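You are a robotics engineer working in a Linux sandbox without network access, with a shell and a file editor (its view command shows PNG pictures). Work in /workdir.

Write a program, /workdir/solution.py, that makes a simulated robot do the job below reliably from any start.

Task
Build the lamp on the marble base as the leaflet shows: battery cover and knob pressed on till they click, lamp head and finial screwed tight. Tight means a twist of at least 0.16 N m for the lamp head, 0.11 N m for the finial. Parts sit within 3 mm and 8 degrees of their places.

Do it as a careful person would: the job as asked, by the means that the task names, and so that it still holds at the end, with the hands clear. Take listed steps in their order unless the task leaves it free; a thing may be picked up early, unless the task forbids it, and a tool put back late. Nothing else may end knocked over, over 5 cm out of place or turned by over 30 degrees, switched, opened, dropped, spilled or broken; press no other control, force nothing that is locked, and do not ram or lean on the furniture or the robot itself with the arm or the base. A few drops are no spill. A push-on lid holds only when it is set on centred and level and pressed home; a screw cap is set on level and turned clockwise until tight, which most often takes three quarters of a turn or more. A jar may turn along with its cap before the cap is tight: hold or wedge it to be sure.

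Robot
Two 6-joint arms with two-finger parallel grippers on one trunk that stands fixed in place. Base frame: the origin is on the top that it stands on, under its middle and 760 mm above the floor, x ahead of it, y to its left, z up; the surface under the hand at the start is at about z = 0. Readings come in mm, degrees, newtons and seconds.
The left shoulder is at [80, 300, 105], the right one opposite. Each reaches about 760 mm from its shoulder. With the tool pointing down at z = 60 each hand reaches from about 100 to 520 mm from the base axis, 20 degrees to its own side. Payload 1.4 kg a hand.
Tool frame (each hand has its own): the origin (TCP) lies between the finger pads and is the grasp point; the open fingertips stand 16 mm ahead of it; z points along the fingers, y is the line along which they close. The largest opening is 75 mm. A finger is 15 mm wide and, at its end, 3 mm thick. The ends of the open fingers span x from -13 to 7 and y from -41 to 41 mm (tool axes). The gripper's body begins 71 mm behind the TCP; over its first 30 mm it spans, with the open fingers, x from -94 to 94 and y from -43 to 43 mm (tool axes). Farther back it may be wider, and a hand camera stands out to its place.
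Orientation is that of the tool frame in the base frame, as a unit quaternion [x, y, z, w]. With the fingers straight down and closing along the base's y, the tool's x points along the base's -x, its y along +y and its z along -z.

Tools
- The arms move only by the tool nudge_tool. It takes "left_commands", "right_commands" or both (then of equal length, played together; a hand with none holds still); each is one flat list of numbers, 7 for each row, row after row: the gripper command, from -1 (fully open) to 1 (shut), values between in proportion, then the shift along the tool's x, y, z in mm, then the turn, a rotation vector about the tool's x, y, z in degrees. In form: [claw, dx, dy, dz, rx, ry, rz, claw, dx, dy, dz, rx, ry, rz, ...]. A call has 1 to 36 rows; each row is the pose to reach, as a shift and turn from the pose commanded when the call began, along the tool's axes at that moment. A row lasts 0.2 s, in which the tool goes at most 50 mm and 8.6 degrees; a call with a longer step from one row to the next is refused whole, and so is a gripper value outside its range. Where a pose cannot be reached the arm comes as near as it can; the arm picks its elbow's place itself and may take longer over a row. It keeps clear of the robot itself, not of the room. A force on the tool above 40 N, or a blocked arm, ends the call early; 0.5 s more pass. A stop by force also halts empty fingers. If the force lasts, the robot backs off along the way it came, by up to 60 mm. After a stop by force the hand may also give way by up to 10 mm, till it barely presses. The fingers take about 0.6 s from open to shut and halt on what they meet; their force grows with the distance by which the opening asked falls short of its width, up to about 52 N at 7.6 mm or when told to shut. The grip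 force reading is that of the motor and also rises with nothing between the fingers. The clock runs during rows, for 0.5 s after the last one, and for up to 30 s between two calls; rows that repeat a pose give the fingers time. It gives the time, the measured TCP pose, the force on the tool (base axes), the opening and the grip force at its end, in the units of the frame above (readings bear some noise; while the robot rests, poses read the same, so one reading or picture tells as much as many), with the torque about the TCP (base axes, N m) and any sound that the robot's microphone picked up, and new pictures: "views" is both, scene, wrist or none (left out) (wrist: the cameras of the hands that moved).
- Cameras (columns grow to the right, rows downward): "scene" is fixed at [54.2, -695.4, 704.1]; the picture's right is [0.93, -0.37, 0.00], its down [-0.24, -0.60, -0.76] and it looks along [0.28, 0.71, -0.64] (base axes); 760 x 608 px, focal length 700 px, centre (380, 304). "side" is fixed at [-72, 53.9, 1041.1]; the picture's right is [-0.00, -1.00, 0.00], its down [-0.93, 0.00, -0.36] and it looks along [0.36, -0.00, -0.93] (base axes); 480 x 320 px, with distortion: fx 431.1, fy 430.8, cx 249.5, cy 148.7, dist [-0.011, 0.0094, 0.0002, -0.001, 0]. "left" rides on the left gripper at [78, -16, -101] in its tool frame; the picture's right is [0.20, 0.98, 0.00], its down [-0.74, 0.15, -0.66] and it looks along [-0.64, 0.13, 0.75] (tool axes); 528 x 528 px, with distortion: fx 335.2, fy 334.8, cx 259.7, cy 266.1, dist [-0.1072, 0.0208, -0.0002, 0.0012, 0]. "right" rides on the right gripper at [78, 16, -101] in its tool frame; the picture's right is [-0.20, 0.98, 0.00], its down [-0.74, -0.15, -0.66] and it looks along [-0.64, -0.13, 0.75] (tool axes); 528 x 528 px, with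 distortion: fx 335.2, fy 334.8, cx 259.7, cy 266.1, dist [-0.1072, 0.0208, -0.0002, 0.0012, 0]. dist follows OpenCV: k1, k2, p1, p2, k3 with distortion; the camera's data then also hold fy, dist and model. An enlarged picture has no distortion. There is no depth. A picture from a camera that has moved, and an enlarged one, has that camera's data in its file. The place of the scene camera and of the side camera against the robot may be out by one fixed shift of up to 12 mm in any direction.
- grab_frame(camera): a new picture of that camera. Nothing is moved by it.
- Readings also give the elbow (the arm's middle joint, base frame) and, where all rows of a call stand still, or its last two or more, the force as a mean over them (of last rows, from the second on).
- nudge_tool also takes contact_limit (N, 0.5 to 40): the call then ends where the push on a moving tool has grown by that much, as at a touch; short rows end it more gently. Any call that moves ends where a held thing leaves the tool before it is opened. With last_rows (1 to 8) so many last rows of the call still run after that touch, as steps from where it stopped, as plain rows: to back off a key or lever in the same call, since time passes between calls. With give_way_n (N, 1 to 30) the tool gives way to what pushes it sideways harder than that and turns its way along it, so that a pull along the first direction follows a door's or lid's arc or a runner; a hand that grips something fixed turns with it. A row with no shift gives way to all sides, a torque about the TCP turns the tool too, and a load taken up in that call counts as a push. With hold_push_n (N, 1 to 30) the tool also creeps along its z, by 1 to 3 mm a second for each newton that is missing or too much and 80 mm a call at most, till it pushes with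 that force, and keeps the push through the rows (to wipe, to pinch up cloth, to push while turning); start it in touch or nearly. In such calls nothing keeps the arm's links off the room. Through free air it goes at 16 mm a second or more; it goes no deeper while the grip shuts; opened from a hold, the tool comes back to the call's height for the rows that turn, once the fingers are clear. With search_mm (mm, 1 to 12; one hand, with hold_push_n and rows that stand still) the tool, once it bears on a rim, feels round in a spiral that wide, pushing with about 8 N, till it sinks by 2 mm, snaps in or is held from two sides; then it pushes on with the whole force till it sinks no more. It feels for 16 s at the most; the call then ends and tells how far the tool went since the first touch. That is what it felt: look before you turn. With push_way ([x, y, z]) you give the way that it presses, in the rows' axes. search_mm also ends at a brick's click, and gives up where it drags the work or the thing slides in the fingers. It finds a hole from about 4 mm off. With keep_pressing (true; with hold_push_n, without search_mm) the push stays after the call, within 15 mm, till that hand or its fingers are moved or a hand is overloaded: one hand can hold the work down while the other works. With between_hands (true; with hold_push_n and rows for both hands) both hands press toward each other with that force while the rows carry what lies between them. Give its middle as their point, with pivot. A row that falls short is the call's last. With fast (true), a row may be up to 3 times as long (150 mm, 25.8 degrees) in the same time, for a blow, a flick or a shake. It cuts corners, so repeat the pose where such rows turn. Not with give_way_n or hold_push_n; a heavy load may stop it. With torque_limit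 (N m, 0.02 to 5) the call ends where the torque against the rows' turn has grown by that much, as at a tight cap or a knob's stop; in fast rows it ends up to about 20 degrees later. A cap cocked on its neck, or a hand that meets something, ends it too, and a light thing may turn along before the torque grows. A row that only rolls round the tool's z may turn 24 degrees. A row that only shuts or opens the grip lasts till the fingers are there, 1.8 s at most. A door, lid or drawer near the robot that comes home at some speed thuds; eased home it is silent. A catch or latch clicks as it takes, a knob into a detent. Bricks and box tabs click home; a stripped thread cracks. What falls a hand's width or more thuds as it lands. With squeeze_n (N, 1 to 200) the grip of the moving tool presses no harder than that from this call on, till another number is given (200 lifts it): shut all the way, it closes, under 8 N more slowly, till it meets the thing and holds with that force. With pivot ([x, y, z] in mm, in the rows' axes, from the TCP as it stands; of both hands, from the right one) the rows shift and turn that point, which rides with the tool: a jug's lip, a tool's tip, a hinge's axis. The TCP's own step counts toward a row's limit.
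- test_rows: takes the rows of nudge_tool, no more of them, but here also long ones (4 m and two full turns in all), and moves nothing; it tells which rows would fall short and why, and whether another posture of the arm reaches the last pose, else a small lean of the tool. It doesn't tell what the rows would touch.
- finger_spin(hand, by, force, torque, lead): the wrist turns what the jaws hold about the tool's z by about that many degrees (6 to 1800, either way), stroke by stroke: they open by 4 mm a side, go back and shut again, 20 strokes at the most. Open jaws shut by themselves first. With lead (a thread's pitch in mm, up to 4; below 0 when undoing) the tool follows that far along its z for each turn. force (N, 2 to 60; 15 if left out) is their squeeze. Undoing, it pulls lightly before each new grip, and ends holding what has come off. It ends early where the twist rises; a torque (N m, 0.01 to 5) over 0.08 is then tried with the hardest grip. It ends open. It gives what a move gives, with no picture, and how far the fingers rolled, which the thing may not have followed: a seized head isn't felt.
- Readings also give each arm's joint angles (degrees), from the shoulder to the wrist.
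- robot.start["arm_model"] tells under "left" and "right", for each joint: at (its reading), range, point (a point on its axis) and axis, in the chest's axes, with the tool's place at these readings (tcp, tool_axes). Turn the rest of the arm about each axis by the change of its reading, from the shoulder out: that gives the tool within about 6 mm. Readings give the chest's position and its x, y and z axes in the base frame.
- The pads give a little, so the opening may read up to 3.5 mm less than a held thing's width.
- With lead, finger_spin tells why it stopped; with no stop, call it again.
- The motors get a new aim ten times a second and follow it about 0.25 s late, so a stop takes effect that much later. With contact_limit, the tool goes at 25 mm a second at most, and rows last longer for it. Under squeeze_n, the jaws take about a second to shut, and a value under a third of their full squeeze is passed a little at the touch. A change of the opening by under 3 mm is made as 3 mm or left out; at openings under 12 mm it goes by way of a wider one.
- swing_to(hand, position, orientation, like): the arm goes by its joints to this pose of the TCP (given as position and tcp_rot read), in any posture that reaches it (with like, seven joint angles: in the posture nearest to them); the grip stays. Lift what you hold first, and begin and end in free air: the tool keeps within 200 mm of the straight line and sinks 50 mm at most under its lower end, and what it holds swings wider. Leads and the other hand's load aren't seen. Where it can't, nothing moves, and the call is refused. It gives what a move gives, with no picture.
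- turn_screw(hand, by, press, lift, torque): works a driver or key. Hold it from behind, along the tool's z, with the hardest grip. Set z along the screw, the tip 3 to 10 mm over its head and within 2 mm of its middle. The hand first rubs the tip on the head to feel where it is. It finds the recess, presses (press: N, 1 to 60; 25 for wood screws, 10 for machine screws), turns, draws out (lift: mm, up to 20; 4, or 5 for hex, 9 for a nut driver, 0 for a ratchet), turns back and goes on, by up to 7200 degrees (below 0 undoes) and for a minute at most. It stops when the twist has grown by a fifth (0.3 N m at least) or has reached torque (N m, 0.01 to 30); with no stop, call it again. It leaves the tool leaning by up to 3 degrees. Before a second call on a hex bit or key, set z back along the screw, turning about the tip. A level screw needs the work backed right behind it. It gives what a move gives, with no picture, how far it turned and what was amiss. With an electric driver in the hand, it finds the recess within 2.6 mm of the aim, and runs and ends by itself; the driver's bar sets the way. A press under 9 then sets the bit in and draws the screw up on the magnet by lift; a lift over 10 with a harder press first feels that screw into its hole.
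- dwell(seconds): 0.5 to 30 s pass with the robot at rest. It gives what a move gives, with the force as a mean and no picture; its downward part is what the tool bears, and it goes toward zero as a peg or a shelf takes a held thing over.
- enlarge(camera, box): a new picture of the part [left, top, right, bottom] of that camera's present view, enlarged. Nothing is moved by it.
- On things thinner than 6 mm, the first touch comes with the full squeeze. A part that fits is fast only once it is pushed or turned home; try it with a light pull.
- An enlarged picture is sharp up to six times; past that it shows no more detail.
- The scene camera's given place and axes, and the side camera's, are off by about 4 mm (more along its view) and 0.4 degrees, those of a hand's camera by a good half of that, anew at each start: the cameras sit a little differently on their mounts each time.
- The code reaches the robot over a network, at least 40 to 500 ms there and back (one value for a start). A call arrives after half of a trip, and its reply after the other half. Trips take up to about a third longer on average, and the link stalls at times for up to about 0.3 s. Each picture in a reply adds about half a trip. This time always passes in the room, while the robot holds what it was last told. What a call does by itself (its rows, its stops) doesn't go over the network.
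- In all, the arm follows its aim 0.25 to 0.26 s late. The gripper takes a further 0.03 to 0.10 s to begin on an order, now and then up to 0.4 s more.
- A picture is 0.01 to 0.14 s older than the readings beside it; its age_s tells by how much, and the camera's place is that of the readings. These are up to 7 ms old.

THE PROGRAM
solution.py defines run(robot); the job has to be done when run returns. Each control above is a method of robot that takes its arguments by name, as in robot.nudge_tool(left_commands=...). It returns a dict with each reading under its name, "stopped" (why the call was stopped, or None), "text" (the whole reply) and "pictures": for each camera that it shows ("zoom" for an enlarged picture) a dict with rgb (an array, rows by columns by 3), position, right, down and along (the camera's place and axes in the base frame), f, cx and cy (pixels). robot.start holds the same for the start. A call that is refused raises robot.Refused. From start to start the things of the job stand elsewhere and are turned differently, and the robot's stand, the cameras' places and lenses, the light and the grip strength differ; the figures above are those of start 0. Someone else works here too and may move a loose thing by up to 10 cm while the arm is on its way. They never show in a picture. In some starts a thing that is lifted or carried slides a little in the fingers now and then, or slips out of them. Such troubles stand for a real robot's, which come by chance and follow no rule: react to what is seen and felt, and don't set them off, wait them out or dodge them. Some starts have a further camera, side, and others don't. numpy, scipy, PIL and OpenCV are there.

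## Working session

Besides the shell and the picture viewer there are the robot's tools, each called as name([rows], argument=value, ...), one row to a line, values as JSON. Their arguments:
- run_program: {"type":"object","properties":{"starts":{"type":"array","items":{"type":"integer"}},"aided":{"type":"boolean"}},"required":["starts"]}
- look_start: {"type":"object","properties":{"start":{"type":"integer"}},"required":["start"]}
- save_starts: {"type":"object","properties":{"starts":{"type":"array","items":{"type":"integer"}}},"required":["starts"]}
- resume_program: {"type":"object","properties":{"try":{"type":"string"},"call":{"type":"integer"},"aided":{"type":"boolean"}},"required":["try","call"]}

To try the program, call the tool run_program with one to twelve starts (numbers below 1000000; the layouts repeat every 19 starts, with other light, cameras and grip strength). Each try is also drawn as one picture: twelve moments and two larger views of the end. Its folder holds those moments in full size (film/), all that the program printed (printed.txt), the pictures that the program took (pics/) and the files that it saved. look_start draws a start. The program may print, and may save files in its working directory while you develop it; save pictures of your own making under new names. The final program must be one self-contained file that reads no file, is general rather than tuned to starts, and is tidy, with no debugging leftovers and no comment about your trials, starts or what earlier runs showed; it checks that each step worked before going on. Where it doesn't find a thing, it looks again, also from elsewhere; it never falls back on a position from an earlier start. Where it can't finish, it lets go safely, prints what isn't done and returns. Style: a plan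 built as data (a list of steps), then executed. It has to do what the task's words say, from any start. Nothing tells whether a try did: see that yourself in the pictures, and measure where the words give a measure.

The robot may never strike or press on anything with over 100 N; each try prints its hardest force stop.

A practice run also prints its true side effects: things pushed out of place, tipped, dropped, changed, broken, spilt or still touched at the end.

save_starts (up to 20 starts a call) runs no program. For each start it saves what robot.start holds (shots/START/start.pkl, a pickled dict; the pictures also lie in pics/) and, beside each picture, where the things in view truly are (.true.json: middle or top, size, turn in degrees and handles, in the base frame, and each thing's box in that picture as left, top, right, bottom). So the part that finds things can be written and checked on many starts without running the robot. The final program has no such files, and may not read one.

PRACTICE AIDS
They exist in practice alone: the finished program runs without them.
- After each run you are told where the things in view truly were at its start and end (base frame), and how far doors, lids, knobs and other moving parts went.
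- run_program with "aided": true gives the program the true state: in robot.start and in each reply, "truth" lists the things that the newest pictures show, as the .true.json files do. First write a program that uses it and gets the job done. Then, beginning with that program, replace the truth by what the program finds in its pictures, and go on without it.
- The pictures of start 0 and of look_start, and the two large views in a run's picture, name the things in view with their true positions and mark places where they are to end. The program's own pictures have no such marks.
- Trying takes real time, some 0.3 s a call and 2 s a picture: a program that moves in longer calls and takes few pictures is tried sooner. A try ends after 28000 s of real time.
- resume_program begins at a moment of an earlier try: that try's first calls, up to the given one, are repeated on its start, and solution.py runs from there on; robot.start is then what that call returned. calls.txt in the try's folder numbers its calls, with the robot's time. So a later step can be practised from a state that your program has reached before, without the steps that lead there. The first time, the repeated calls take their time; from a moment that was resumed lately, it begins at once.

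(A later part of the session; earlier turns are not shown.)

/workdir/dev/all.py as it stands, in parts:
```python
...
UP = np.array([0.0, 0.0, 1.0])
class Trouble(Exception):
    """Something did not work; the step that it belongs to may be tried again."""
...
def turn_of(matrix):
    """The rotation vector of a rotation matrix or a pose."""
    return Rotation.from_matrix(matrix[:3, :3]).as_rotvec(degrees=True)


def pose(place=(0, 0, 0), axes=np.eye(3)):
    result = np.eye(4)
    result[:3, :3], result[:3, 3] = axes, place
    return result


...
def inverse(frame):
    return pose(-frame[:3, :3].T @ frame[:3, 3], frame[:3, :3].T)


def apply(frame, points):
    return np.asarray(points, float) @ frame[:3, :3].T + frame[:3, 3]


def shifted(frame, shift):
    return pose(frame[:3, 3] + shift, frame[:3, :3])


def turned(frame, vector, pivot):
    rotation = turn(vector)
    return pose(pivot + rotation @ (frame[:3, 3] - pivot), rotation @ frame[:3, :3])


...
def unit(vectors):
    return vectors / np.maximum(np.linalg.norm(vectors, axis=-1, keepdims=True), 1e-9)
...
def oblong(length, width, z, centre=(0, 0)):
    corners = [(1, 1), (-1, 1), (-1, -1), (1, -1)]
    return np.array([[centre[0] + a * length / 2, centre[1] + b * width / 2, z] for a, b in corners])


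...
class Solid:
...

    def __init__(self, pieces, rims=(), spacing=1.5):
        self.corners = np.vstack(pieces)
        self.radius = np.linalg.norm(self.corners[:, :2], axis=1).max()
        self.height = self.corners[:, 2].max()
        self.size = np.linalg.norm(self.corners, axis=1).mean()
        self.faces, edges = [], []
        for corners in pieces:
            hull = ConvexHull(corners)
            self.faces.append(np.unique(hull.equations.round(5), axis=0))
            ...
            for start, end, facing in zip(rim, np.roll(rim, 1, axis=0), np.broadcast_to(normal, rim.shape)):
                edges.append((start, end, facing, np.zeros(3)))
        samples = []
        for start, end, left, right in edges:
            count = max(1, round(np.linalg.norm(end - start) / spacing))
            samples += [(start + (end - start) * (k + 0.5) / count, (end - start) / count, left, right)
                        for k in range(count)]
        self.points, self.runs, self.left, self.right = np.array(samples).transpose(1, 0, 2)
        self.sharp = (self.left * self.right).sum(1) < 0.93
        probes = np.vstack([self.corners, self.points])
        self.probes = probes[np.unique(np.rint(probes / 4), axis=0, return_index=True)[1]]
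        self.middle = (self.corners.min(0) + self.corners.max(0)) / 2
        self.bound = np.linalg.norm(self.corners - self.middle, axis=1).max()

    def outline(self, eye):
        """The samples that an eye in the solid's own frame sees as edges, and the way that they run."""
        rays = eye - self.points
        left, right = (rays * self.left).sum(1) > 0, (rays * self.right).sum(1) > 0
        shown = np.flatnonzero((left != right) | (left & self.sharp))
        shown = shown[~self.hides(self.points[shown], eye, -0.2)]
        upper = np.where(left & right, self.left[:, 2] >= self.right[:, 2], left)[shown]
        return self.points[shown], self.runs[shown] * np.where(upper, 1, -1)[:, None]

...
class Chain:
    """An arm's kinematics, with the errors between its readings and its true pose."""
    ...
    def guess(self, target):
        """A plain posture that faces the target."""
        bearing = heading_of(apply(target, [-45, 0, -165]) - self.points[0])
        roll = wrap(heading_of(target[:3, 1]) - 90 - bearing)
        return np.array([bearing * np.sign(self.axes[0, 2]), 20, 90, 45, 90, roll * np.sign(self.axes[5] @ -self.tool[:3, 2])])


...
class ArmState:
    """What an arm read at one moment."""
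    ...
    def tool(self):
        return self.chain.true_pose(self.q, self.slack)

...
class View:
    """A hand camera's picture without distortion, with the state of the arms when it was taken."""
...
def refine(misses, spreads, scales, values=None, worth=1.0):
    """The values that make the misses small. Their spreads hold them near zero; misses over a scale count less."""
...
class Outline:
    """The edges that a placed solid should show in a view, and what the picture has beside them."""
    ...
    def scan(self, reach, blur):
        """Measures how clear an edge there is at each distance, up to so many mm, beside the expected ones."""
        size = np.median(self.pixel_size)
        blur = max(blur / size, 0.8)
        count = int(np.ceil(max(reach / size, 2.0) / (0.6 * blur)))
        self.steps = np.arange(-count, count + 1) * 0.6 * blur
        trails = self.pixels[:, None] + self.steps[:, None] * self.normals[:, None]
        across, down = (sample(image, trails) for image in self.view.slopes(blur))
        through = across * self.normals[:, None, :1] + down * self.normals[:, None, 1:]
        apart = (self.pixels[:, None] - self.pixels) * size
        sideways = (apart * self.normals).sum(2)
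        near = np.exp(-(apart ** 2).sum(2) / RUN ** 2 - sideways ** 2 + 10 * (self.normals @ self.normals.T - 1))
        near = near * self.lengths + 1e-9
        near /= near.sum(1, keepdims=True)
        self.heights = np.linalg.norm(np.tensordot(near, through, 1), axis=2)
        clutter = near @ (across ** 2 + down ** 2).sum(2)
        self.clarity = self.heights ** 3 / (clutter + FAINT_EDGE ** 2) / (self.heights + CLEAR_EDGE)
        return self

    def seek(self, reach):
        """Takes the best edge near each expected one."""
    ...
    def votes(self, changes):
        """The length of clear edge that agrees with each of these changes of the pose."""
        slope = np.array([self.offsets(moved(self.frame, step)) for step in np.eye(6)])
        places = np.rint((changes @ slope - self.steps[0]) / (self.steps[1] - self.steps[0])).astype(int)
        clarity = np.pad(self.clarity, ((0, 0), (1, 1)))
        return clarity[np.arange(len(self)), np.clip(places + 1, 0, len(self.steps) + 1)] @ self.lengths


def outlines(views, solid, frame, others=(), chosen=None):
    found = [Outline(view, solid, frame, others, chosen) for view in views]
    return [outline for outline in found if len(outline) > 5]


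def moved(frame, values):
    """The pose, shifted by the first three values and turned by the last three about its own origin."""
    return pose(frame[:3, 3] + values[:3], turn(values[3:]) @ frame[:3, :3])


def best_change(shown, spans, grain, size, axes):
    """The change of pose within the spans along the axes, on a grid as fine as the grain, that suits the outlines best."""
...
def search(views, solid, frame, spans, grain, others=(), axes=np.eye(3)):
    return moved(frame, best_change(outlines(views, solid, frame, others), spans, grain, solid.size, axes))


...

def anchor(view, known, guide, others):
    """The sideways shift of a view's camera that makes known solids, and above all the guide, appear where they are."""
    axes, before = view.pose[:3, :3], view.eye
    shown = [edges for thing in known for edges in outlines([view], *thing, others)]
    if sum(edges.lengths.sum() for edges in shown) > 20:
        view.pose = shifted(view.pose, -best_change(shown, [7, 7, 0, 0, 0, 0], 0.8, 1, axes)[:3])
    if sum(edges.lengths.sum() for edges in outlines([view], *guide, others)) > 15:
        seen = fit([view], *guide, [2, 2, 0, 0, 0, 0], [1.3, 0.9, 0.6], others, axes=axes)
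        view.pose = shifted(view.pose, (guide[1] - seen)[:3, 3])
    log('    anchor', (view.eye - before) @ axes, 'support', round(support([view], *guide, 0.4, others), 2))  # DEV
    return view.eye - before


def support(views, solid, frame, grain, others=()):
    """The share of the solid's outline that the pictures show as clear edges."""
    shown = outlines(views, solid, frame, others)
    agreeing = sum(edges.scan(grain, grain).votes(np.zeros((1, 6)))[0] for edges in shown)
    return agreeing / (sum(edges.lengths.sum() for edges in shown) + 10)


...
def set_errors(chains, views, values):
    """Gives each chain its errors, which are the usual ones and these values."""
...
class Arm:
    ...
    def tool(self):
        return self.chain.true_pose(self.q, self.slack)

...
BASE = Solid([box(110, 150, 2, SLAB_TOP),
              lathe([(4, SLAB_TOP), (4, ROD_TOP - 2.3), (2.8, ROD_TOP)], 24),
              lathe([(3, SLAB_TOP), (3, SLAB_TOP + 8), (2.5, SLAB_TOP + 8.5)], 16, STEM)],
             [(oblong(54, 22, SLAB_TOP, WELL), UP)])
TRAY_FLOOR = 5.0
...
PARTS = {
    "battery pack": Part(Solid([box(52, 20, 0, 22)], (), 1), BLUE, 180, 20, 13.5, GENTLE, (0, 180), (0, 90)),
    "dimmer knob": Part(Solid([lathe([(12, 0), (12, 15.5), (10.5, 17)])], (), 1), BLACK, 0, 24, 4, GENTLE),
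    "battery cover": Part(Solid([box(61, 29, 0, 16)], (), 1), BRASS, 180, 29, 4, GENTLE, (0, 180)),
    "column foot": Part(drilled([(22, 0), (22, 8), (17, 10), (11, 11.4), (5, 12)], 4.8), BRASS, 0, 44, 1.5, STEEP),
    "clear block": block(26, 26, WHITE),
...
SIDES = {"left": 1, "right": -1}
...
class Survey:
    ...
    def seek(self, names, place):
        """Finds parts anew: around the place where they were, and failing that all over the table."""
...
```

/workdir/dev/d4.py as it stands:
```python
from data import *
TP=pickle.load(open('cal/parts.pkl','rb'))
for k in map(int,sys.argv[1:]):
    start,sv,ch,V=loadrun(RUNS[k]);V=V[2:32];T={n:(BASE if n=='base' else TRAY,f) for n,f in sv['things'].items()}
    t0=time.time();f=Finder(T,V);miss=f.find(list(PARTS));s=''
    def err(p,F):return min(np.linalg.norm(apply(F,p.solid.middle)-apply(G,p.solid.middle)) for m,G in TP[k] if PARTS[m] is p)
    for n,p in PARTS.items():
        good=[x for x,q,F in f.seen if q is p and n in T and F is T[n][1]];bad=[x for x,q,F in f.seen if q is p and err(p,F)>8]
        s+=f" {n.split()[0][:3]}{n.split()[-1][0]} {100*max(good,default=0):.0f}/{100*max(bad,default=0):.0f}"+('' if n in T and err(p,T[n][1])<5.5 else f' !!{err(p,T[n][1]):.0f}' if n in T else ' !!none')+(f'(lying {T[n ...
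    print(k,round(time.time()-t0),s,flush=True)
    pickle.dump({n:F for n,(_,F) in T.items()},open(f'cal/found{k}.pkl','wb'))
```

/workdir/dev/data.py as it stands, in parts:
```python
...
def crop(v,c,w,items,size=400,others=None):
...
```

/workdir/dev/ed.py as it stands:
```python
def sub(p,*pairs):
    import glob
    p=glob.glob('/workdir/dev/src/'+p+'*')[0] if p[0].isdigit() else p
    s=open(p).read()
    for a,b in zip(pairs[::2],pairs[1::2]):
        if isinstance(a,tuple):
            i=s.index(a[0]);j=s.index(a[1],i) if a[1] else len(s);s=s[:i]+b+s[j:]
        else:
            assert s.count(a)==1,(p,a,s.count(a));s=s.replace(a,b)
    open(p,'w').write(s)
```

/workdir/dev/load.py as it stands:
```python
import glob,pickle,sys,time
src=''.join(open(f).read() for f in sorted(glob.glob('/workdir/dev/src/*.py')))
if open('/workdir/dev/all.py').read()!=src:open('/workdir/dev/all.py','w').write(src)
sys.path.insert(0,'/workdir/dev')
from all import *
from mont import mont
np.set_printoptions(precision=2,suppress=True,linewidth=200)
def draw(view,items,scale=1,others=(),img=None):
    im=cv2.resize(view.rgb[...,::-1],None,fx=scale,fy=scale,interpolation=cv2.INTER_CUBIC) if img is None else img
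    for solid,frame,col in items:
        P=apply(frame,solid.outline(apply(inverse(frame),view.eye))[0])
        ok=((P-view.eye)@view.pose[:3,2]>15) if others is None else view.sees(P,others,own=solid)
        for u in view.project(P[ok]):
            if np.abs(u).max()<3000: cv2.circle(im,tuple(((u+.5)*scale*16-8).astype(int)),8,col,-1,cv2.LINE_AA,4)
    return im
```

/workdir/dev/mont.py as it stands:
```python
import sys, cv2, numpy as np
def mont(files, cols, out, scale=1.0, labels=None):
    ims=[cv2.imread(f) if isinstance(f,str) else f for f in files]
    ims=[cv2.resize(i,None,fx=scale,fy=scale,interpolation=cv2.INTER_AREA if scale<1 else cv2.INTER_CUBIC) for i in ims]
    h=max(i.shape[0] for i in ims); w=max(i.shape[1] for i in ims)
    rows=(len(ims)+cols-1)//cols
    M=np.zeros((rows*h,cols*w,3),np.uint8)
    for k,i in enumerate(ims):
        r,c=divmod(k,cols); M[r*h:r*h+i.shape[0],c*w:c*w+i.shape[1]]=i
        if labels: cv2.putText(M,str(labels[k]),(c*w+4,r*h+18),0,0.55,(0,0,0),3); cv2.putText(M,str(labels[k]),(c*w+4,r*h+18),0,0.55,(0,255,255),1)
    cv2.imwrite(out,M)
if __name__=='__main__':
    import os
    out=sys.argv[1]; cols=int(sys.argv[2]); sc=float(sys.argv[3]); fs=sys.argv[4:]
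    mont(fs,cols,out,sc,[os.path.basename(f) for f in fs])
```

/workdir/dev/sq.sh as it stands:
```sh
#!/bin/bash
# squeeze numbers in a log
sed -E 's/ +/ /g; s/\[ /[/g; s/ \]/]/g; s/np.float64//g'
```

View /workdir/dev/m.jpg

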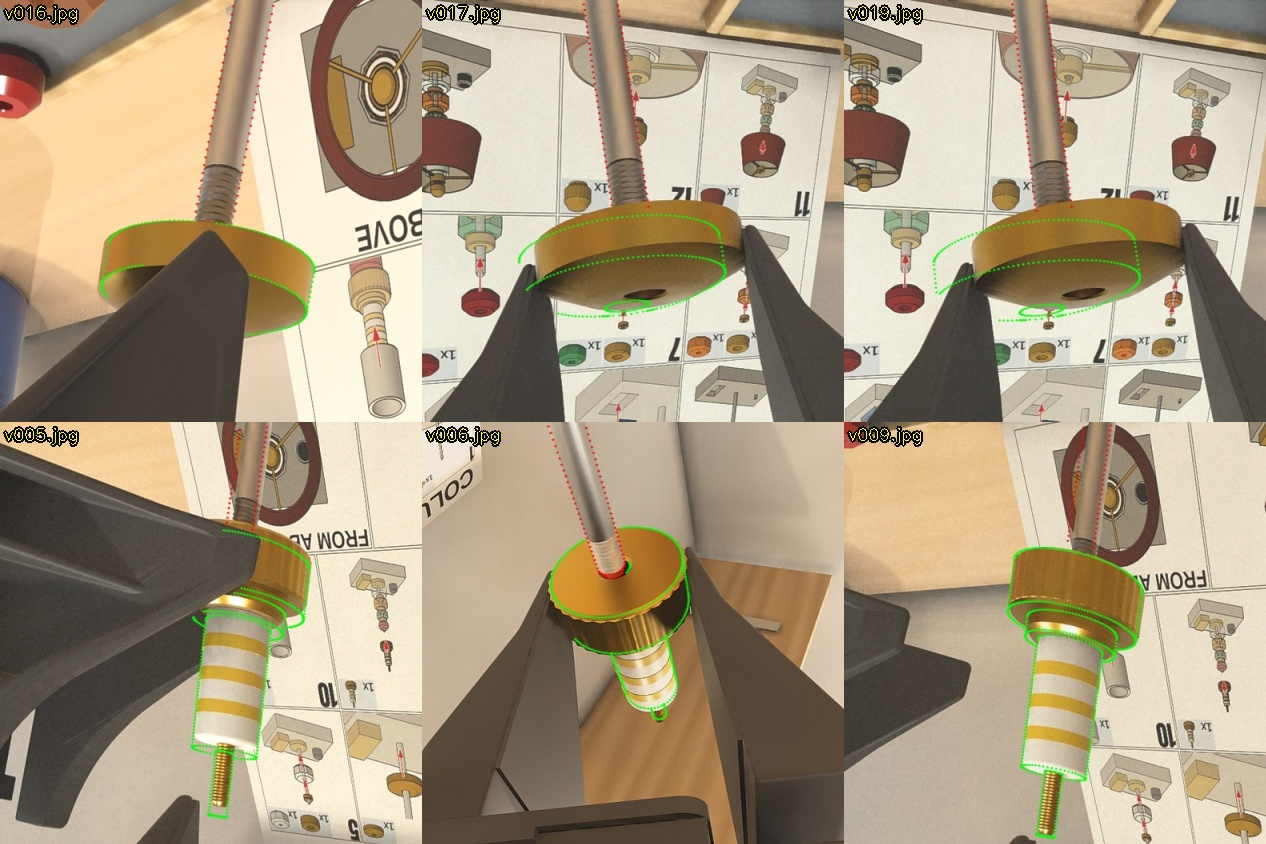

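```bash
cd /workdir/dev && python3 - <<'E'
import cv2,numpy as np,glob,os
from mont import mont
fs=sorted(glob.glob('/workdir/runs/013_start10/film/*'))[4:]+sorted(glob.glob('/workdir/runs/013_start3/film/*'))[1:9]
mont([cv2.imread(f)[190:370,230:500] for f in fs],4,'m.jpg',1.1,[os.path.basename(f) for f in fs])
E
```

```text
(no output)
```

View /workdir/dev/m.jpg

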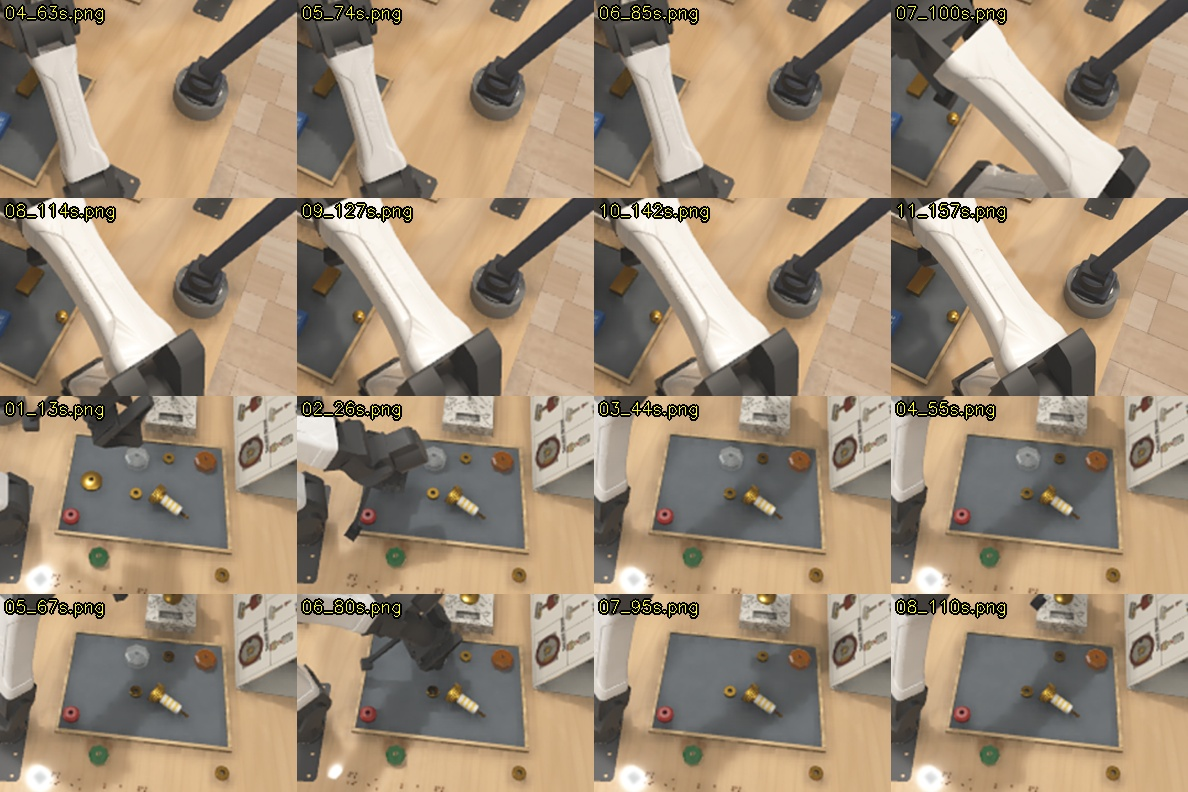

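```bash
cd /workdir/dev && python3 - <<'E'
import cv2,numpy as np,glob,os
fs=sorted(glob.glob('/workdir/runs/013_start3/film/*'))
a=cv2.resize(cv2.imread(fs[1])[262:310,355:415],None,fx=8,fy=8,interpolation=cv2.INTER_CUBIC)
for name,(y0,y1,x0,x1) in dict(collar=(70,230,120,260),tip=(170,300,230,380)).items():
  T=a[y0:y1,x0:x1];s=''
  for f in fs:
    b=cv2.resize(cv2.imread(f)[262:310,355:415],None,fx=8,fy=8,interpolation=cv2.INTER_CUBIC);r=cv2.matchTemplate(b,T,cv2.TM_CCOEFF_NORMED);_,m,_,p=cv2.minMaxLoc(r)
    s+=f' {os.path.basename(f)[3:-4]}:{(p[0]-x0)/8:.1f},{(p[1]-y0)/8:.1f}'
  print(name,s)
E
cat a.txt
```

```text
collar  0s:0.0,0.1 13s:0.0,0.0 26s:-0.5,0.8 44s:-0.6,1.0 55s:-0.6,1.0 67s:-0.5,0.8 80s:-0.5,0.8 95s:-0.6,1.0 110s:-0.5,0.9 129s:-0.6,1.0 145s:-0.6,0.9 159s:-0.4,0.8
tip  0s:0.0,0.0 13s:0.0,0.0 26s:-0.2,0.4 44s:-0.4,0.6 55s:-0.4,0.6 67s:-0.2,0.5 80s:-0.2,0.5 95s:-0.4,0.6 110s:-0.2,0.5 129s:-0.2,0.5 145s:-0.4,0.6 159s:-0.4,0.5
0 78  batp 0/34 dimk 71/28 batc 80/32 colf 86/42 cleb 50/27 ambb 66/0 greb 59/0 firr 82/50 secr 72/50 thir 70/50 redb 76/36 lamh 73/28 dift 76/23 laml 77/0 finf 63/58
```

```bash
cd /workdir/dev && cat > t21.py <<'E'
from data import *
import matplotlib
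E
python3 t21.py 2>&1 | tail -1; cat > rv.py <<'E'
"""views of a run with the things and held parts of that moment"""
from data import *
def solid_of(n):
    return PARTS[n].solid if n in PARTS else BASE if n=='base' else None
def views(run):
    run='/workdir/runs/'+run;start=pickle.load(open(run+'/start.pkl','rb'))
    ch={h:Chain(start['arm_model'][h],pose(start['chest position'])) for h in SIDES};V=[]
    with open(run+'/views.pkl','rb') as f:
        while True:
            try:d=pickle.load(f)
            except EOFError:break
            st={h:ArmState(ch[h],*d['states'][h]) for h in ch};p={**d['picture'],'rgb':cv2.imdecode(d['picture']['rgb'],1)}
            v=View(p,st[d['side']],list(st.values()));v.side=d['side'];v.number=len(V);v.st=st
            v.things={n:(solid_of(n),F) for n,F in d['things'].items() if solid_of(n)};v.held=d['held'];V.append(v)
            if d['errors'] is not None: err=d['errors']
    set_errors(list(ch.values()),V,err);return V
E
cat > t21.py <<'E'
from rv import *
rows=[]
for run in('013_start1','013_start3','013_start10'):
  for v in views(run)[2:]:
    B=v.things['base'];o=Outline(v,*B,[],lambda p:(p[:,2]<156)&(p[:,2]>45))
    if o.lengths.sum()<30:continue
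    h=unit(np.cross(UP,B[1][:3,3]-v.eye));d=np.arange(-5,5.01,.25);ch=np.c_[d[:,None]*h,np.zeros((len(d),3))];s=''
    for grain,crisp in((.8,0),(.3,0),(.3,1)):
        o.scan(8,grain)
        if crisp:
            H=o.heights;k=4;side=(np.roll(H,k,1)+np.roll(H,-k,1))/2;o.clarity=o.clarity*np.clip((1-side/(H+1e-9))/.6,0,1)
        w=o.votes(ch)/o.lengths.sum();b=w.argmax();s+=f' | {d[b]:5.2f} {w[b]:.2f} second {w[np.abs(d-d[b])>1].max():.2f}'
    print(run[9:],v.number,v.side[0],round(o.lengths.sum()),s)
E
OMP_NUM_THREADS=1 python3 t21.py
```

```text
ModuleNotFoundError: No module named 'matplotlib'
1 5 l 56  | -1.75 0.57 second 0.50 |  0.25 0.48 second 0.44 |  0.25 0.41 second 0.23
1 6 r 52  |  1.50 0.57 second 0.47 |  1.00 0.53 second 0.39 |  1.00 0.51 second 0.29
1 7 l 65  | -2.75 0.63 second 0.54 | -2.50 0.53 second 0.46 | -1.00 0.43 second 0.27
1 8 r 60  |  1.50 0.56 second 0.43 |  0.75 0.49 second 0.40 |  0.75 0.43 second 0.29
1 9 l 88  | -1.75 0.54 second 0.48 |  0.00 0.46 second 0.40 |  0.00 0.36 second 0.21
1 10 r 77  |  1.75 0.47 second 0.42 |  2.50 0.44 second 0.41 | -0.75 0.41 second 0.41
3 5 l 69  |  0.00 0.84 second 0.59 |  0.25 0.80 second 0.37 |  0.25 0.80 second 0.29
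3 6 r 76  |  0.00 0.65 second 0.39 | -0.50 0.59 second 0.35 | -0.50 0.56 second 0.27
3 7 l 81  |  0.00 0.83 second 0.58 |  0.25 0.80 second 0.40 |  0.25 0.80 second 0.29
3 8 r 81  | -1.00 0.67 second 0.40 | -1.00 0.61 second 0.34 | -1.25 0.56 second 0.24
3 9 l 167  | -0.75 0.63 second 0.61 |  0.25 0.61 second 0.43 |  0.25 0.57 second 0.31
3 10 r 45  | -1.00 0.49 second 0.26 | -1.00 0.53 second 0.22 | -1.00 0.53 second 0.13
3 14 l 61  |  0.00 0.84 second 0.64 |  0.25 0.80 second 0.37 |  0.25 0.80 second 0.27
3 15 r 70  |  0.00 0.76 second 0.53 | -0.25 0.77 second 0.39 | -0.25 0.73 second 0.15
3 16 l 71  |  0.00 0.84 second 0.65 |  0.25 0.81 second 0.38 |  0.25 0.80 second 0.28
3 17 r 75  |  0.25 0.75 second 0.65 |  0.25 0.77 second 0.36 |  0.50 0.74 second 0.16
3 18 l 77  |  0.00 0.83 second 0.63 |  0.25 0.80 second 0.39 |  0.25 0.80 second 0.27
3 19 r 79  |  0.25 0.72 second 0.63 |  0.75 0.73 second 0.40 |  0.75 0.70 second 0.15
3 20 l 167  |  0.00 0.65 second 0.58 |  0.25 0.63 second 0.43 |  0.25 0.59 second 0.30
3 21 r 91  |  0.25 0.52 second 0.46 |  0.50 0.52 second 0.28 |  0.50 0.52 second 0.14
3 25 l 43  |  0.00 0.82 second 0.52 |  0.25 0.77 second 0.38 |  0.25 0.77 second 0.30
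3 26 r 32  |  0.00 0.74 second 0.38 | -0.75 0.57 second 0.32 | -0.75 0.54 second 0.26
3 27 l 75  |  0.00 0.83 second 0.56 |  0.25 0.78 second 0.38 |  0.25 0.78 second 0.31
3 28 r 58  | -0.50 0.67 second 0.38 | -0.75 0.58 second 0.34 | -1.00 0.52 second 0.27
3 29 l 167  | -0.75 0.64 second 0.61 |  0.25 0.60 second 0.44 |  0.25 0.53 second 0.32
3 30 r 99  | -0.50 0.45 second 0.28 | -0.75 0.39 second 0.25 | -0.75 0.37 second 0.17
10 6 r 99  |  3.00 0.76 second 0.55 |  3.25 0.74 second 0.47 |  3.25 0.74 second 0.42
10 8 r 86  |  3.50 0.75 second 0.60 |  3.25 0.74 second 0.38 |  3.25 0.74 second 0.36
10 10 r 63  |  3.00 0.64 second 0.52 |  3.25 0.63 second 0.43 |  3.25 0.63 second 0.42
10 14 l 79  |  0.00 0.81 second 0.65 |  0.00 0.79 second 0.38 |  0.00 0.79 second 0.27
10 15 r 85  |  0.00 0.64 second 0.43 | -0.25 0.52 second 0.34 | -0.25 0.43 second 0.24
10 16 l 83  |  0.00 0.80 second 0.65 |  0.00 0.79 second 0.38 |  0.00 0.79 second 0.28
10 17 r 80  | -0.50 0.57 second 0.44 | -1.00 0.51 second 0.33 | -1.25 0.48 second 0.19
10 18 l 83  | -0.50 0.81 second 0.57 |  0.00 0.79 second 0.38 |  0.00 0.79 second 0.28
10 19 r 83  |  0.00 0.57 second 0.45 | -0.25 0.55 second 0.34 | -0.25 0.52 second 0.22
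10 20 l 83  |  0.00 0.81 second 0.65 |  0.00 0.79 second 0.38 |  0.00 0.79 second 0.27
10 21 r 83  | -1.50 0.56 second 0.47 | -1.75 0.53 second 0.35 | -2.00 0.49 second 0.23
10 22 l 184  |  0.00 0.62 second 0.58 |  0.00 0.64 second 0.36 |  0.00 0.59 second 0.23
10 23 r 44  |  0.25 0.46 second 0.30 |  0.25 0.43 second 0.32 |  0.00 0.40 second 0.28
```

```bash
cd /workdir/dev && pkill -f d4.py; cat a.txt; python3 - <<'E'
from ed import sub
sub('35','''        count = int(np.ceil(max(reach / size, 2.0) / (0.6 * blur)))
''','''        aside = round(3.3 * np.hypot(blur, 1) / blur)
        count = max(int(np.ceil(reach / size / (0.6 * blur))), aside)
''',
'''        self.clarity = self.heights ** 3 / (clutter + FAINT_EDGE ** 2) / (self.heights + CLEAR_EDGE)
''','''        padded = np.pad(self.heights, ((0, 0), (aside, aside)), "edge")
        crisp = np.clip((self.heights - (padded[:, 2 * aside:] + padded[:, :-2 * aside]) / 2) / 0.6, 0, self.heights)
        self.clarity = crisp * self.heights ** 2 / (clutter + FAINT_EDGE ** 2) / (self.heights + CLEAR_EDGE)
''',
('def anchor(','def support('),'''def relate(views, solid, guess, spreads, known, span, axes=np.eye(3)):
    """The pose of a solid against known ones, by which each view's camera is set right on the way."""
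    cameras, along, starts = [view.pose for view in views], np.kron(np.eye(2), axes), []
    for view in views:
        if shown := [edges for thing in known for edges in outlines([view], *thing, known + [(solid, guess)])]:
            view.pose = shifted(view.pose, -best_change(shown, [6, 6, 0, 0, 0, 0], 0.4, 1, view.pose[:3, :3])[:3])
        starts.append(search([view], solid, guess, [span, span, 0, 0, 0, 0], 0.5, known, view.pose[:3, :3]))
    values = np.concatenate([np.zeros(6)] + [np.r_[view.eye - camera[:3, 3], 0, 0, 0] for view, camera in zip(views, cameras)])
    spreads = np.r_[np.maximum(spreads, 1e-3), np.tile([1.5, 1.5, 1.5, 0.3, 0.3, 0.3], len(views))]
    for scales in ([1.2, 5, 2, 1, 0.4], [0.9, 0.3], [0.6, 0.2, 0.15]):
        own = [edges.seek(scales[0]) for view, start in zip(views, starts) for edges in outlines([view], solid, start, known)]
        rest = [edges.seek(scales[0]) for thing in known for edges in outlines(views, *thing, known + [(solid, starts[0])])]

        def misses(values):
            for view, camera, error in zip(views, cameras, values[6:].reshape(-1, 6)):
                view.pose = shifted(turned(camera, error[3:], guess[:3, 3]), error[:3])
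            frame = moved(guess, along @ values[:6])
            return np.concatenate([edges.misses(frame) for edges in own] + [edges.misses(edges.frame) for edges in rest])

        if not own:
            raise Trouble("a thing is not in the picture")
        nearness = [np.exp(-np.linalg.norm(apply(edges.frame, edges.points) - guess[:3, 3], axis=1) / 50) for edges in rest]
        worth = np.concatenate([edges.strength for edges in own] + [edges.strength * near for edges, near in zip(rest, nearness)])
        values = refine(misses, spreads, scales[1:] + scales[-1:], values, 0.1 * worth)
        starts = [moved(guess, along @ values[:6])] * len(views)
    log('    cameras', *values[6:].reshape(-1, 6)[:, :3], [round(sum(e.strength.sum() for e in rest if e.view is v) / (1 + sum(e.lengths.sum() for e in rest if e.view is v)), 2) for v in views])  # DEV
    return starts[0]


''')
sub('10','rims=(), spacing=1.5):','rims=(), spacing=1.5, faint_above=np.inf):',
'''        self.sharp = (self.left * self.right).sum(1) < 0.93
''','''        self.sharp, self.plain = (self.left * self.right).sum(1) < 0.93, self.points[:, 2] < faint_above
''','np.flatnonzero((left != right) | (left & self.sharp))','np.flatnonzero(((left != right) | (left & self.sharp)) & self.plain)')
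sub('50','[(oblong(54, 22, SLAB_TOP, WELL), UP)])','[(oblong(54, 22, SLAB_TOP, WELL), UP)], faint_above=ROD_TOP - 3)')
E
export OMP_NUM_THREADS=1; python3 -c "import load"; (python3 d4.py 0 > b.txt & python3 d4.py 1; wait; cat b.txt)
```

```text
0 78  batp 0/34 dimk 71/28 batc 80/32 colf 86/42 cleb 50/27 ambb 66/0 greb 59/0 firr 82/50 secr 72/50 thir 70/50 redb 76/36 lamh 73/28 dift 76/23 laml 77/0 finf 63/58
1 86  batp 0/19 dimk 53/14 batc 71/14 colf 77/16 cleb 41/13 ambb 54/0 greb 50/0 firr 67/33 secr 56/33 thir 51/33 redb 60/23 lamh 55/15 dift 74/12 laml 60/0 finf 58/32
0 84  batp 0/21 dimk 55/15 batc 73/14 colf 69/17 cleb 42/14 ambb 56/0 greb 52/0 firr 65/23 secr 62/23 thir 54/23 redb 64/20 lamh 63/14 dift 65/13 laml 59/0 finf 46/38
```

```bash
cd /workdir/dev && export OMP_NUM_THREADS=1; python3 - <<'E'
from ed import sub
sub('58','= 0.33, 0.25','= 0.25, 0.2')
E
python3 -c "import load"; (nohup python3 d4.py $(seq 2 18) > a.txt 2>&1 &); cat > t22.py <<'E'
from rv import *
A.log=print;ims=[]
J={'013_start1':[('lamp head',[5,7])],'013_start3':[('column foot',[5,7]),('clear block',[14,16,18]),('first ring',[25,27])],'013_start10':[('dimmer knob',[5,7]),('column foot',[14,16,18])],'013_start6':[('battery pack',[5,7]),('dimmer knob',[14,16]),('battery cover',[25,27])]}
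for run,jobs in J.items():
  V=views(run)
  for name,ns in jobs:
    held=None
    for n in ns:
        vs=V[n:n+2];side=[s for s,h in vs[0].held.items() if h is not None][0];held=vs[0].held[side] if held is None else held;tool=vs[0].st[side].tool();S=PARTS[name].solid
        known=[vs[0].things['base']];t0=time.time();g=tool@held
        F=relate(vs,S,g,[2,2,2,1,3,1],known,7,tool[:3,:3]);print(run[9:],name,n,(F-g)[:3,3]@tool[:3,:3],turn_of(F@inverse(g))@tool[:3,:3],'off',(inverse(known[0][1])@F)[:3,3],[round(float(support([v],S,F,.4,known)),2) for v in vs],round(time.time()-t0,1))
        if n==ns[0]:ims+=[crop(v,apply(F,S.middle)-12*UP,2*S.bound+40,[(S,F,G),(*known[0],(0,0,255))],320,known+[(S,F)]) for v in vs]
mont(ims[:16],4,'m.jpg')
E
python3 t22.py | ./sq.sh | paste - -
```

```text
 cameras [-0.9 -1.32 1.84] [1.91 0.7 -1.17] [(0.05), (0.46)]	1 lamp head 5 [1.31 -1.23 1.88] [0.04 -0.19 -0.34] off [-0.31 1.06 171.67] [0.33, 0.5] 0.3
 cameras [-0.62 -0.68 0.8] [1.29 0.49 -0.69] [(0.02), (0.44)]	1 lamp head 7 [0.28 -0.9 1.17] [-0.03 -0.53 -0.23] off [-2.2 -2.72 169.37] [0.32, 0.43] 0.2
 cameras [-0.22 -0.36 -0.09] [1.12 1.45 0.4] [(0.7), (0.6)]	3 column foot 5 [-1.49 0.38 1.89] [0.13 0.26 -0.11] off [-0.16 0.92 177.86] [0.7, 0.66] 0.2
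 cameras [-0.23 -0.39 -0.48] [0.8 2.02 0.48] [(0.7), (0.6)]	3 column foot 7 [-1.95 0.97 1.54] [0.06 0.14 -0.02] off [-1.61 1.35 176.28] [0.7, 0.63] 0.2
 cameras [0.6 -1.6 -0.42] [1.28 2.08 0.27] [(0.68), (0.73)]	3 clear block 14 [-2.54 -0.55 1.73] [0.02 0.13 -0.43] off [0.09 1.37 179.42] [0.27, 0.31] 0.3
 cameras [0.42 -1.3 -0.74] [1.92 2.14 0.5] [(0.68), (0.71)]	3 clear block 16 [-2.89 -1.14 1.87] [0.06 0.11 -0.34] off [2.25 2.99 177.19] [0.25, 0.31] 0.3
 cameras [0.35 -1.23 -0.57] [2.1 1.77 0.38] [(0.68), (0.69)]	3 clear block 18 [-2.67 -1.03 1.77] [0.05 0.13 -0.35] off [1.07 2.1 176.62] [0.25, 0.31] 0.3
 cameras [-0.39 0.03 -0.51] [0.71 1.43 0.34] [(0.64), (0.67)]	3 first ring 25 [-1.73 0.62 1.1] [0.11 0.01 -0.07] off [1.14 3.78 185.87] [0.6, 0.61] 0.2
 cameras [-0.39 0.12 -0.61] [0.67 1.61 0.47] [(0.69), (0.6)]	3 first ring 27 [-1.96 0.24 1.31] [0.18 -0.05 -0.14] off [0.42 -0.28 178.08] [0.62, 0.62] 0.2
 cameras [0.67 -1.81 -0.4] [2.76 0.7 0.32] [(0.47), (0.53)]	10 dimmer knob 5 [0.08 -1.74 0.56] [0.19 -0.26 -0.02] off [-2.6 52.52 49.37] [0.47, 0.35] 0.3
 cameras [0.47 -1.7 -0.62] [2.81 0.75 0.33] [(0.51), (0.53)]	10 dimmer knob 7 [0.21 -1.77 0.82] [0.05 -0.53 -0.] off [-0.53 52.16 42.85] [0.45, 0.37] 0.2
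 cameras [0.36 -0.83 -0.31] [1.25 1.2 0.23] [(0.73), (0.62)]	10 column foot 14 [-2.57 0.55 1.8] [-0.07 -0.11 -0.02] off [-0.12 0.11 174.94] [0.72, 0.62] 0.2
 cameras [0.39 -0.85 -0.6] [1.29 1.83 0.52] [(0.74), (0.6)]	10 column foot 16 [-2.67 0.62 1.89] [-0.04 -0.1 -0.03] off [-0.11 0.59 174.08] [0.73, 0.63] 0.2
 cameras [0.36 -0.78 -0.52] [1.84 1.21 0.47] [(0.75), (0.59)]	10 column foot 18 [-2.73 -0.03 2.] [0.1 -0.13 -0.1] off [-3.31 3.02 174.35] [0.73, 0.65] 0.2
 cameras [1. -0.45 -0.92] [1.38 -1. 0.28] [(0.58), (0.43)]	6 battery pack 5 [-1.09 -1.02 1.51] [0.53 -0.32 0.24] off [0.35 -55.61 33.04] [0.65, 0.59] 0.2
 cameras [1.39 -0.7 -0.09] [1.54 -0.56 0.04] [(0.56), (0.53)]	6 battery pack 7 [-1.6 -1.15 1.04] [0.46 -0.57 -0.1] off [0.74 -52.27 36.52] [0.58, 0.65] 0.2
 cameras [1.32 -1.4 -0.04] [1.46 0.18 -0.37] [(0.76), (0.53)]	6 dimmer knob 14 [0.46 -1.47 0.47] [-0.08 0.94 0.] off [-0.29 50.31 48.83] [0.48, 0.44] 0.2
 cameras [1.39 -0.78 -0.01] [1.5 0.24 -0.4] [(0.7), (0.56)]	6 dimmer knob 16 [-0.36 -1.57 0.3] [-0.05 0.8 -0.] off [1.14 53.13 43.67] [0.46, 0.4] 0.2
 cameras [0.59 -0.4 -0.7] [1.63 -0.47 0.08] [(0.37), (0.46)]	6 battery cover 25 [-0.52 -0.52 0.99] [0.48 0.06 0.14] off [-2.81 -51.35 48.36] [0.77, 0.73] 0.2
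 cameras [0.61 -0.18 -0.62] [1.72 -0.34 0.04] [(0.43), (0.47)]	6 battery cover 27 [-0.82 -0.61 0.75] [0.5 0.01 0.19] off [-0.31 -52.59 46.93] [0.78, 0.71] 0.2
```

View /workdir/dev/m.jpg

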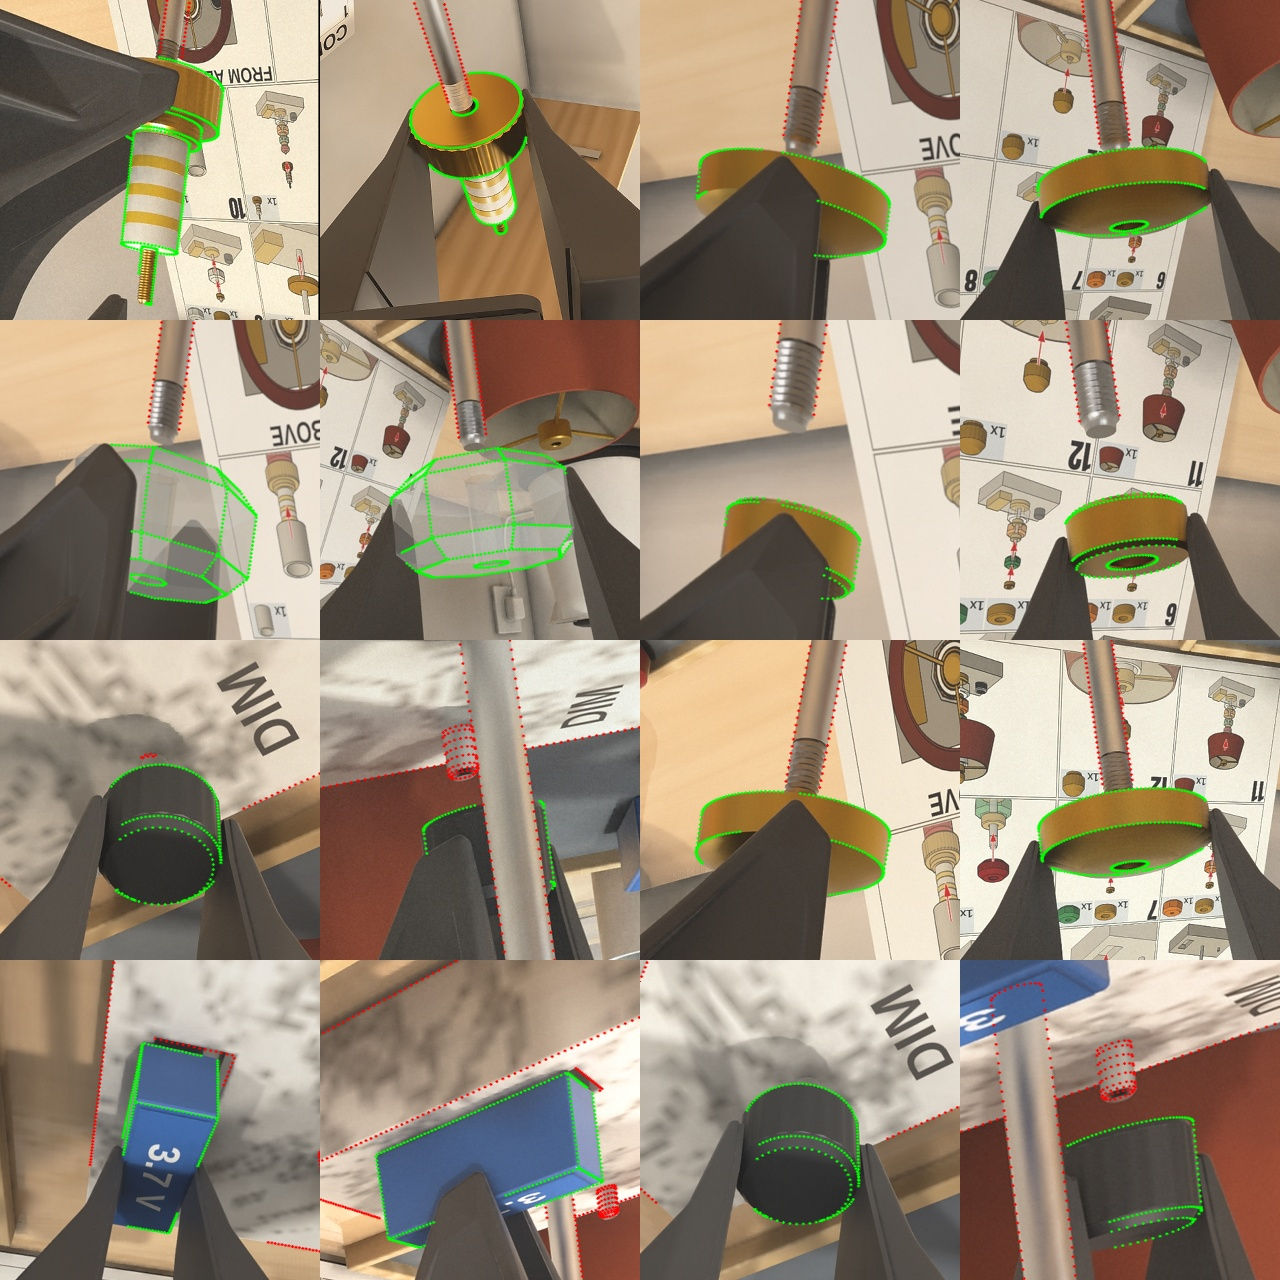

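```bash
cd /workdir/dev && export OMP_NUM_THREADS=1; cat > t23.py <<'E'
from rv import *
A.log=print
R=A.refine
def rf(m,s,sc,v,w):
    print('in ',v);o=R(m,s,sc,v,w);print('out',o);return o
A.refine=rf
V=views('013_start1');vs=V[5:7];tool=vs[0].st['right'].tool();g=tool@vs[0].held['right'];S=PARTS['lamp head'].solid;known=[vs[0].things['base']]
o=Outline(vs[0],*known[0],known+[(S,g)]);print(o.lengths.sum(),o.points[:,2].min(),o.points[:,2].max(),o.pixel_size.mean(),vs[0].pose)
F=relate(vs,S,g,[2,2,2,1,3,1],known,7,tool[:3,:3])
E
python3 t23.py | ./sq.sh
```

```text
77.43611232749868 132.26722222222222 163.93055555555554 0.29645412139352073 [[0.55 0.02 0.84 133.64]
 [0.82 0.18 -0.54 294.6]
 [-0.16 0.98 0.09 272.38]
 [0. 0. 0. 1.]]
in [0. 0. 0. 0. 0. 0. 0.48 1.1 2.23 0. 0. 0. 1.72 0.27 -1.44 0. 0. 0.]
out [1.31 -1.02 1.68 0.02 -0.07 -0.17 -0.84 -1.62 1.91 0.11 -0.04 0. 1.68 0.54 -1.24 -0.11 0.02 0.]
in [1.31 -1.02 1.68 0.02 -0.07 -0.17 -0.84 -1.62 1.91 0.11 -0.04 0. 1.68 0.54 -1.24 -0.11 0.02 0.]
out [1.29 -1.17 1.8 0.03 -0.15 -0.26 -0.89 -1.45 1.86 0.07 -0.02 0. 1.82 0.63 -1.21 -0.07 0. -0.]
in [1.29 -1.17 1.8 0.03 -0.15 -0.26 -0.89 -1.45 1.86 0.07 -0.02 0. 1.82 0.63 -1.21 -0.07 0. -0.]
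out [1.31 -1.23 1.88 0.04 -0.19 -0.34 -0.9 -1.32 1.84 0.08 -0.02 0.01 1.91 0.7 -1.17 -0.08 -0. -0.]
 cameras [-0.9 -1.32 1.84] [1.91 0.7 -1.17] [(0.05), (0.46)]
```

```bash
cd /workdir/dev && export OMP_NUM_THREADS=1; python3 - <<'E'
from ed import sub
sub('35','for scales in ([1.2, 5, 2, 1, 0.4], [0.9, 0.3], [0.6, 0.2, 0.15]):','for reach in (1.2, 0.9, 0.6):',
'own = [edges.seek(scales[0])','own = [edges.seek(reach)','rest = [edges.seek(scales[0])','rest = [edges.seek(reach)',
'''        values = refine(misses, spreads, scales[1:] + scales[-1:], values, 0.1 * worth)
''','''        values = refine(misses, spreads, [10 * reach], values, 50 * worth)
        values = refine(misses, spreads, [reach, reach / 3, reach / 4], values, 0.1 * worth)
''')
E
python3 t22.py | ./sq.sh | paste - - | head -8
```

```text
 cameras [-0.9 -1.39 1.79] [1.86 0.67 -1.14] [(0.05), (0.46)]	1 lamp head 5 [1.28 -1.2 1.82] [0.03 -0.18 -0.31] off [-0.37 1.02 171.7] [0.33, 0.51] 0.3
 cameras [-0.62 -0.55 1.01] [0.84 0.03 -0.95] [(0.01), (0.44)]	1 lamp head 7 [0.21 -0.92 1.36] [-0.01 -0.81 -0.18] off [-2.08 -2.57 169.46] [0.33, 0.4] 0.2
 cameras [-0.23 -0.33 -0.1] [1.08 1.42 0.41] [(0.7), (0.59)]	3 column foot 5 [-1.49 0.38 1.9] [0.13 0.26 -0.1] off [-0.15 0.93 177.84] [0.7, 0.66] 0.2
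 cameras [-0.2 -0.42 -0.48] [0.82 2.03 0.48] [(0.7), (0.61)]	3 column foot 7 [-1.94 0.9 1.53] [0.1 0.17 -0.04] off [-1.56 1.29 176.28] [0.7, 0.64] 0.2
 cameras [0.52 -1.5 -0.41] [1.23 2. 0.27] [(0.68), (0.73)]	3 clear block 14 [-2.53 -0.58 1.74] [0.04 0.11 -0.42] off [0.11 1.35 179.4] [0.27, 0.31] 0.3
 cameras [0.34 -1.19 -0.72] [1.84 2. 0.5] [(0.68), (0.71)]	3 clear block 16 [-2.87 -1.18 1.9] [0.08 0.09 -0.36] off [2.29 2.97 177.16] [0.25, 0.33] 0.3
 cameras [0.3 -1.14 -0.56] [2.03 1.67 0.38] [(0.68), (0.69)]	3 clear block 18 [-2.66 -1.06 1.79] [0.07 0.11 -0.36] off [1.1 2.09 176.6] [0.25, 0.31] 0.3
 cameras [-0.41 0.07 -0.5] [0.65 1.39 0.34] [(0.64), (0.68)]	3 first ring 25 [-1.71 0.61 1.1] [0.07 0.01 -0.09] off [1.14 3.76 185.86] [0.6, 0.6] 0.2
```

```bash
cd /workdir/dev && export OMP_NUM_THREADS=1; cat > t23.py <<'E'
from rv import *
V=views('013_start1');vs=V[5:7];tool=vs[0].st['right'].tool();g=tool@vs[0].held['right'];S=PARTS['lamp head'].solid;known=[vs[0].things['base']];v=vs[0];B=known[0]
o=Outline(v,*B,known+[(S,g)])
h=unit(np.cross(UP,B[1][:3,3]-v.eye));d=np.arange(-3,3.01,.5);ch=np.c_[d[:,None]*h,np.zeros((len(d),3))];print(h,o.scan(8,.4).votes(ch))
c=best_change([o],[6,6,0,0,0,0],.4,1,v.pose[:3,:3]);print(c,c[:3]@h,o.votes(c[None]));v.pose=shifted(v.pose,-c[:3]);o=Outline(v,*B,known+[(S,g)]).seek(1.2);print(o.found*o.pixel_size,o.strength)
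F=search([v],S,g,[7,7,0,0,0,0],.5,known,v.pose[:3,:3]);print((F-g)[:3,3])
cv2.imwrite('m.jpg',crop(v,apply(F,S.middle)-22*UP,130,[(S,F,G),(*known[0],(0,0,255))],800,known+[(S,F)]))
E
python3 t23.py | ./sq.sh
```

```text
[0.76 0.65 -0.] [8.59 5.38 1.65 15.29 17.24 6.61 21.41 15.19 0.04 8.1 4.78 0.23 0.07]
[-0.48 -1.1 -2.23 0. 0. 0.] -1.0801809322288496 [26.74]
[0.22 0.18 0.16 0.17 0.18 0.18 0.16 0.14 0.1 0.06 0.03 -0.03 -0.11 -0.17 -0.22 -0.34 -0.4 -0.49 -0.56 -0.63 0.99 1.07 1.17 1.23 -1.23 -1.23 -1.23 -1.03 -0.53 -0.46 -0.47 -0.45 -0.42
 -0.37 0.62 0.67 -1.07 -1.07 -1.06] [0.62 0.62 0.63 0.64 0.65 0.66 0.67 0.67 0.64 0.51 0.44 0.38 0.34 0.39 0.57 0.68 0.94 1.02 1.11 1.24 0.53 0.59 0.56 0.71 0. 0. 0. 0.06 0.05 0.02 0.03 0.08 0.13 0.14 0.15 0.14 0. 0. 0.]
[2.72 4.01 -1.31]
```

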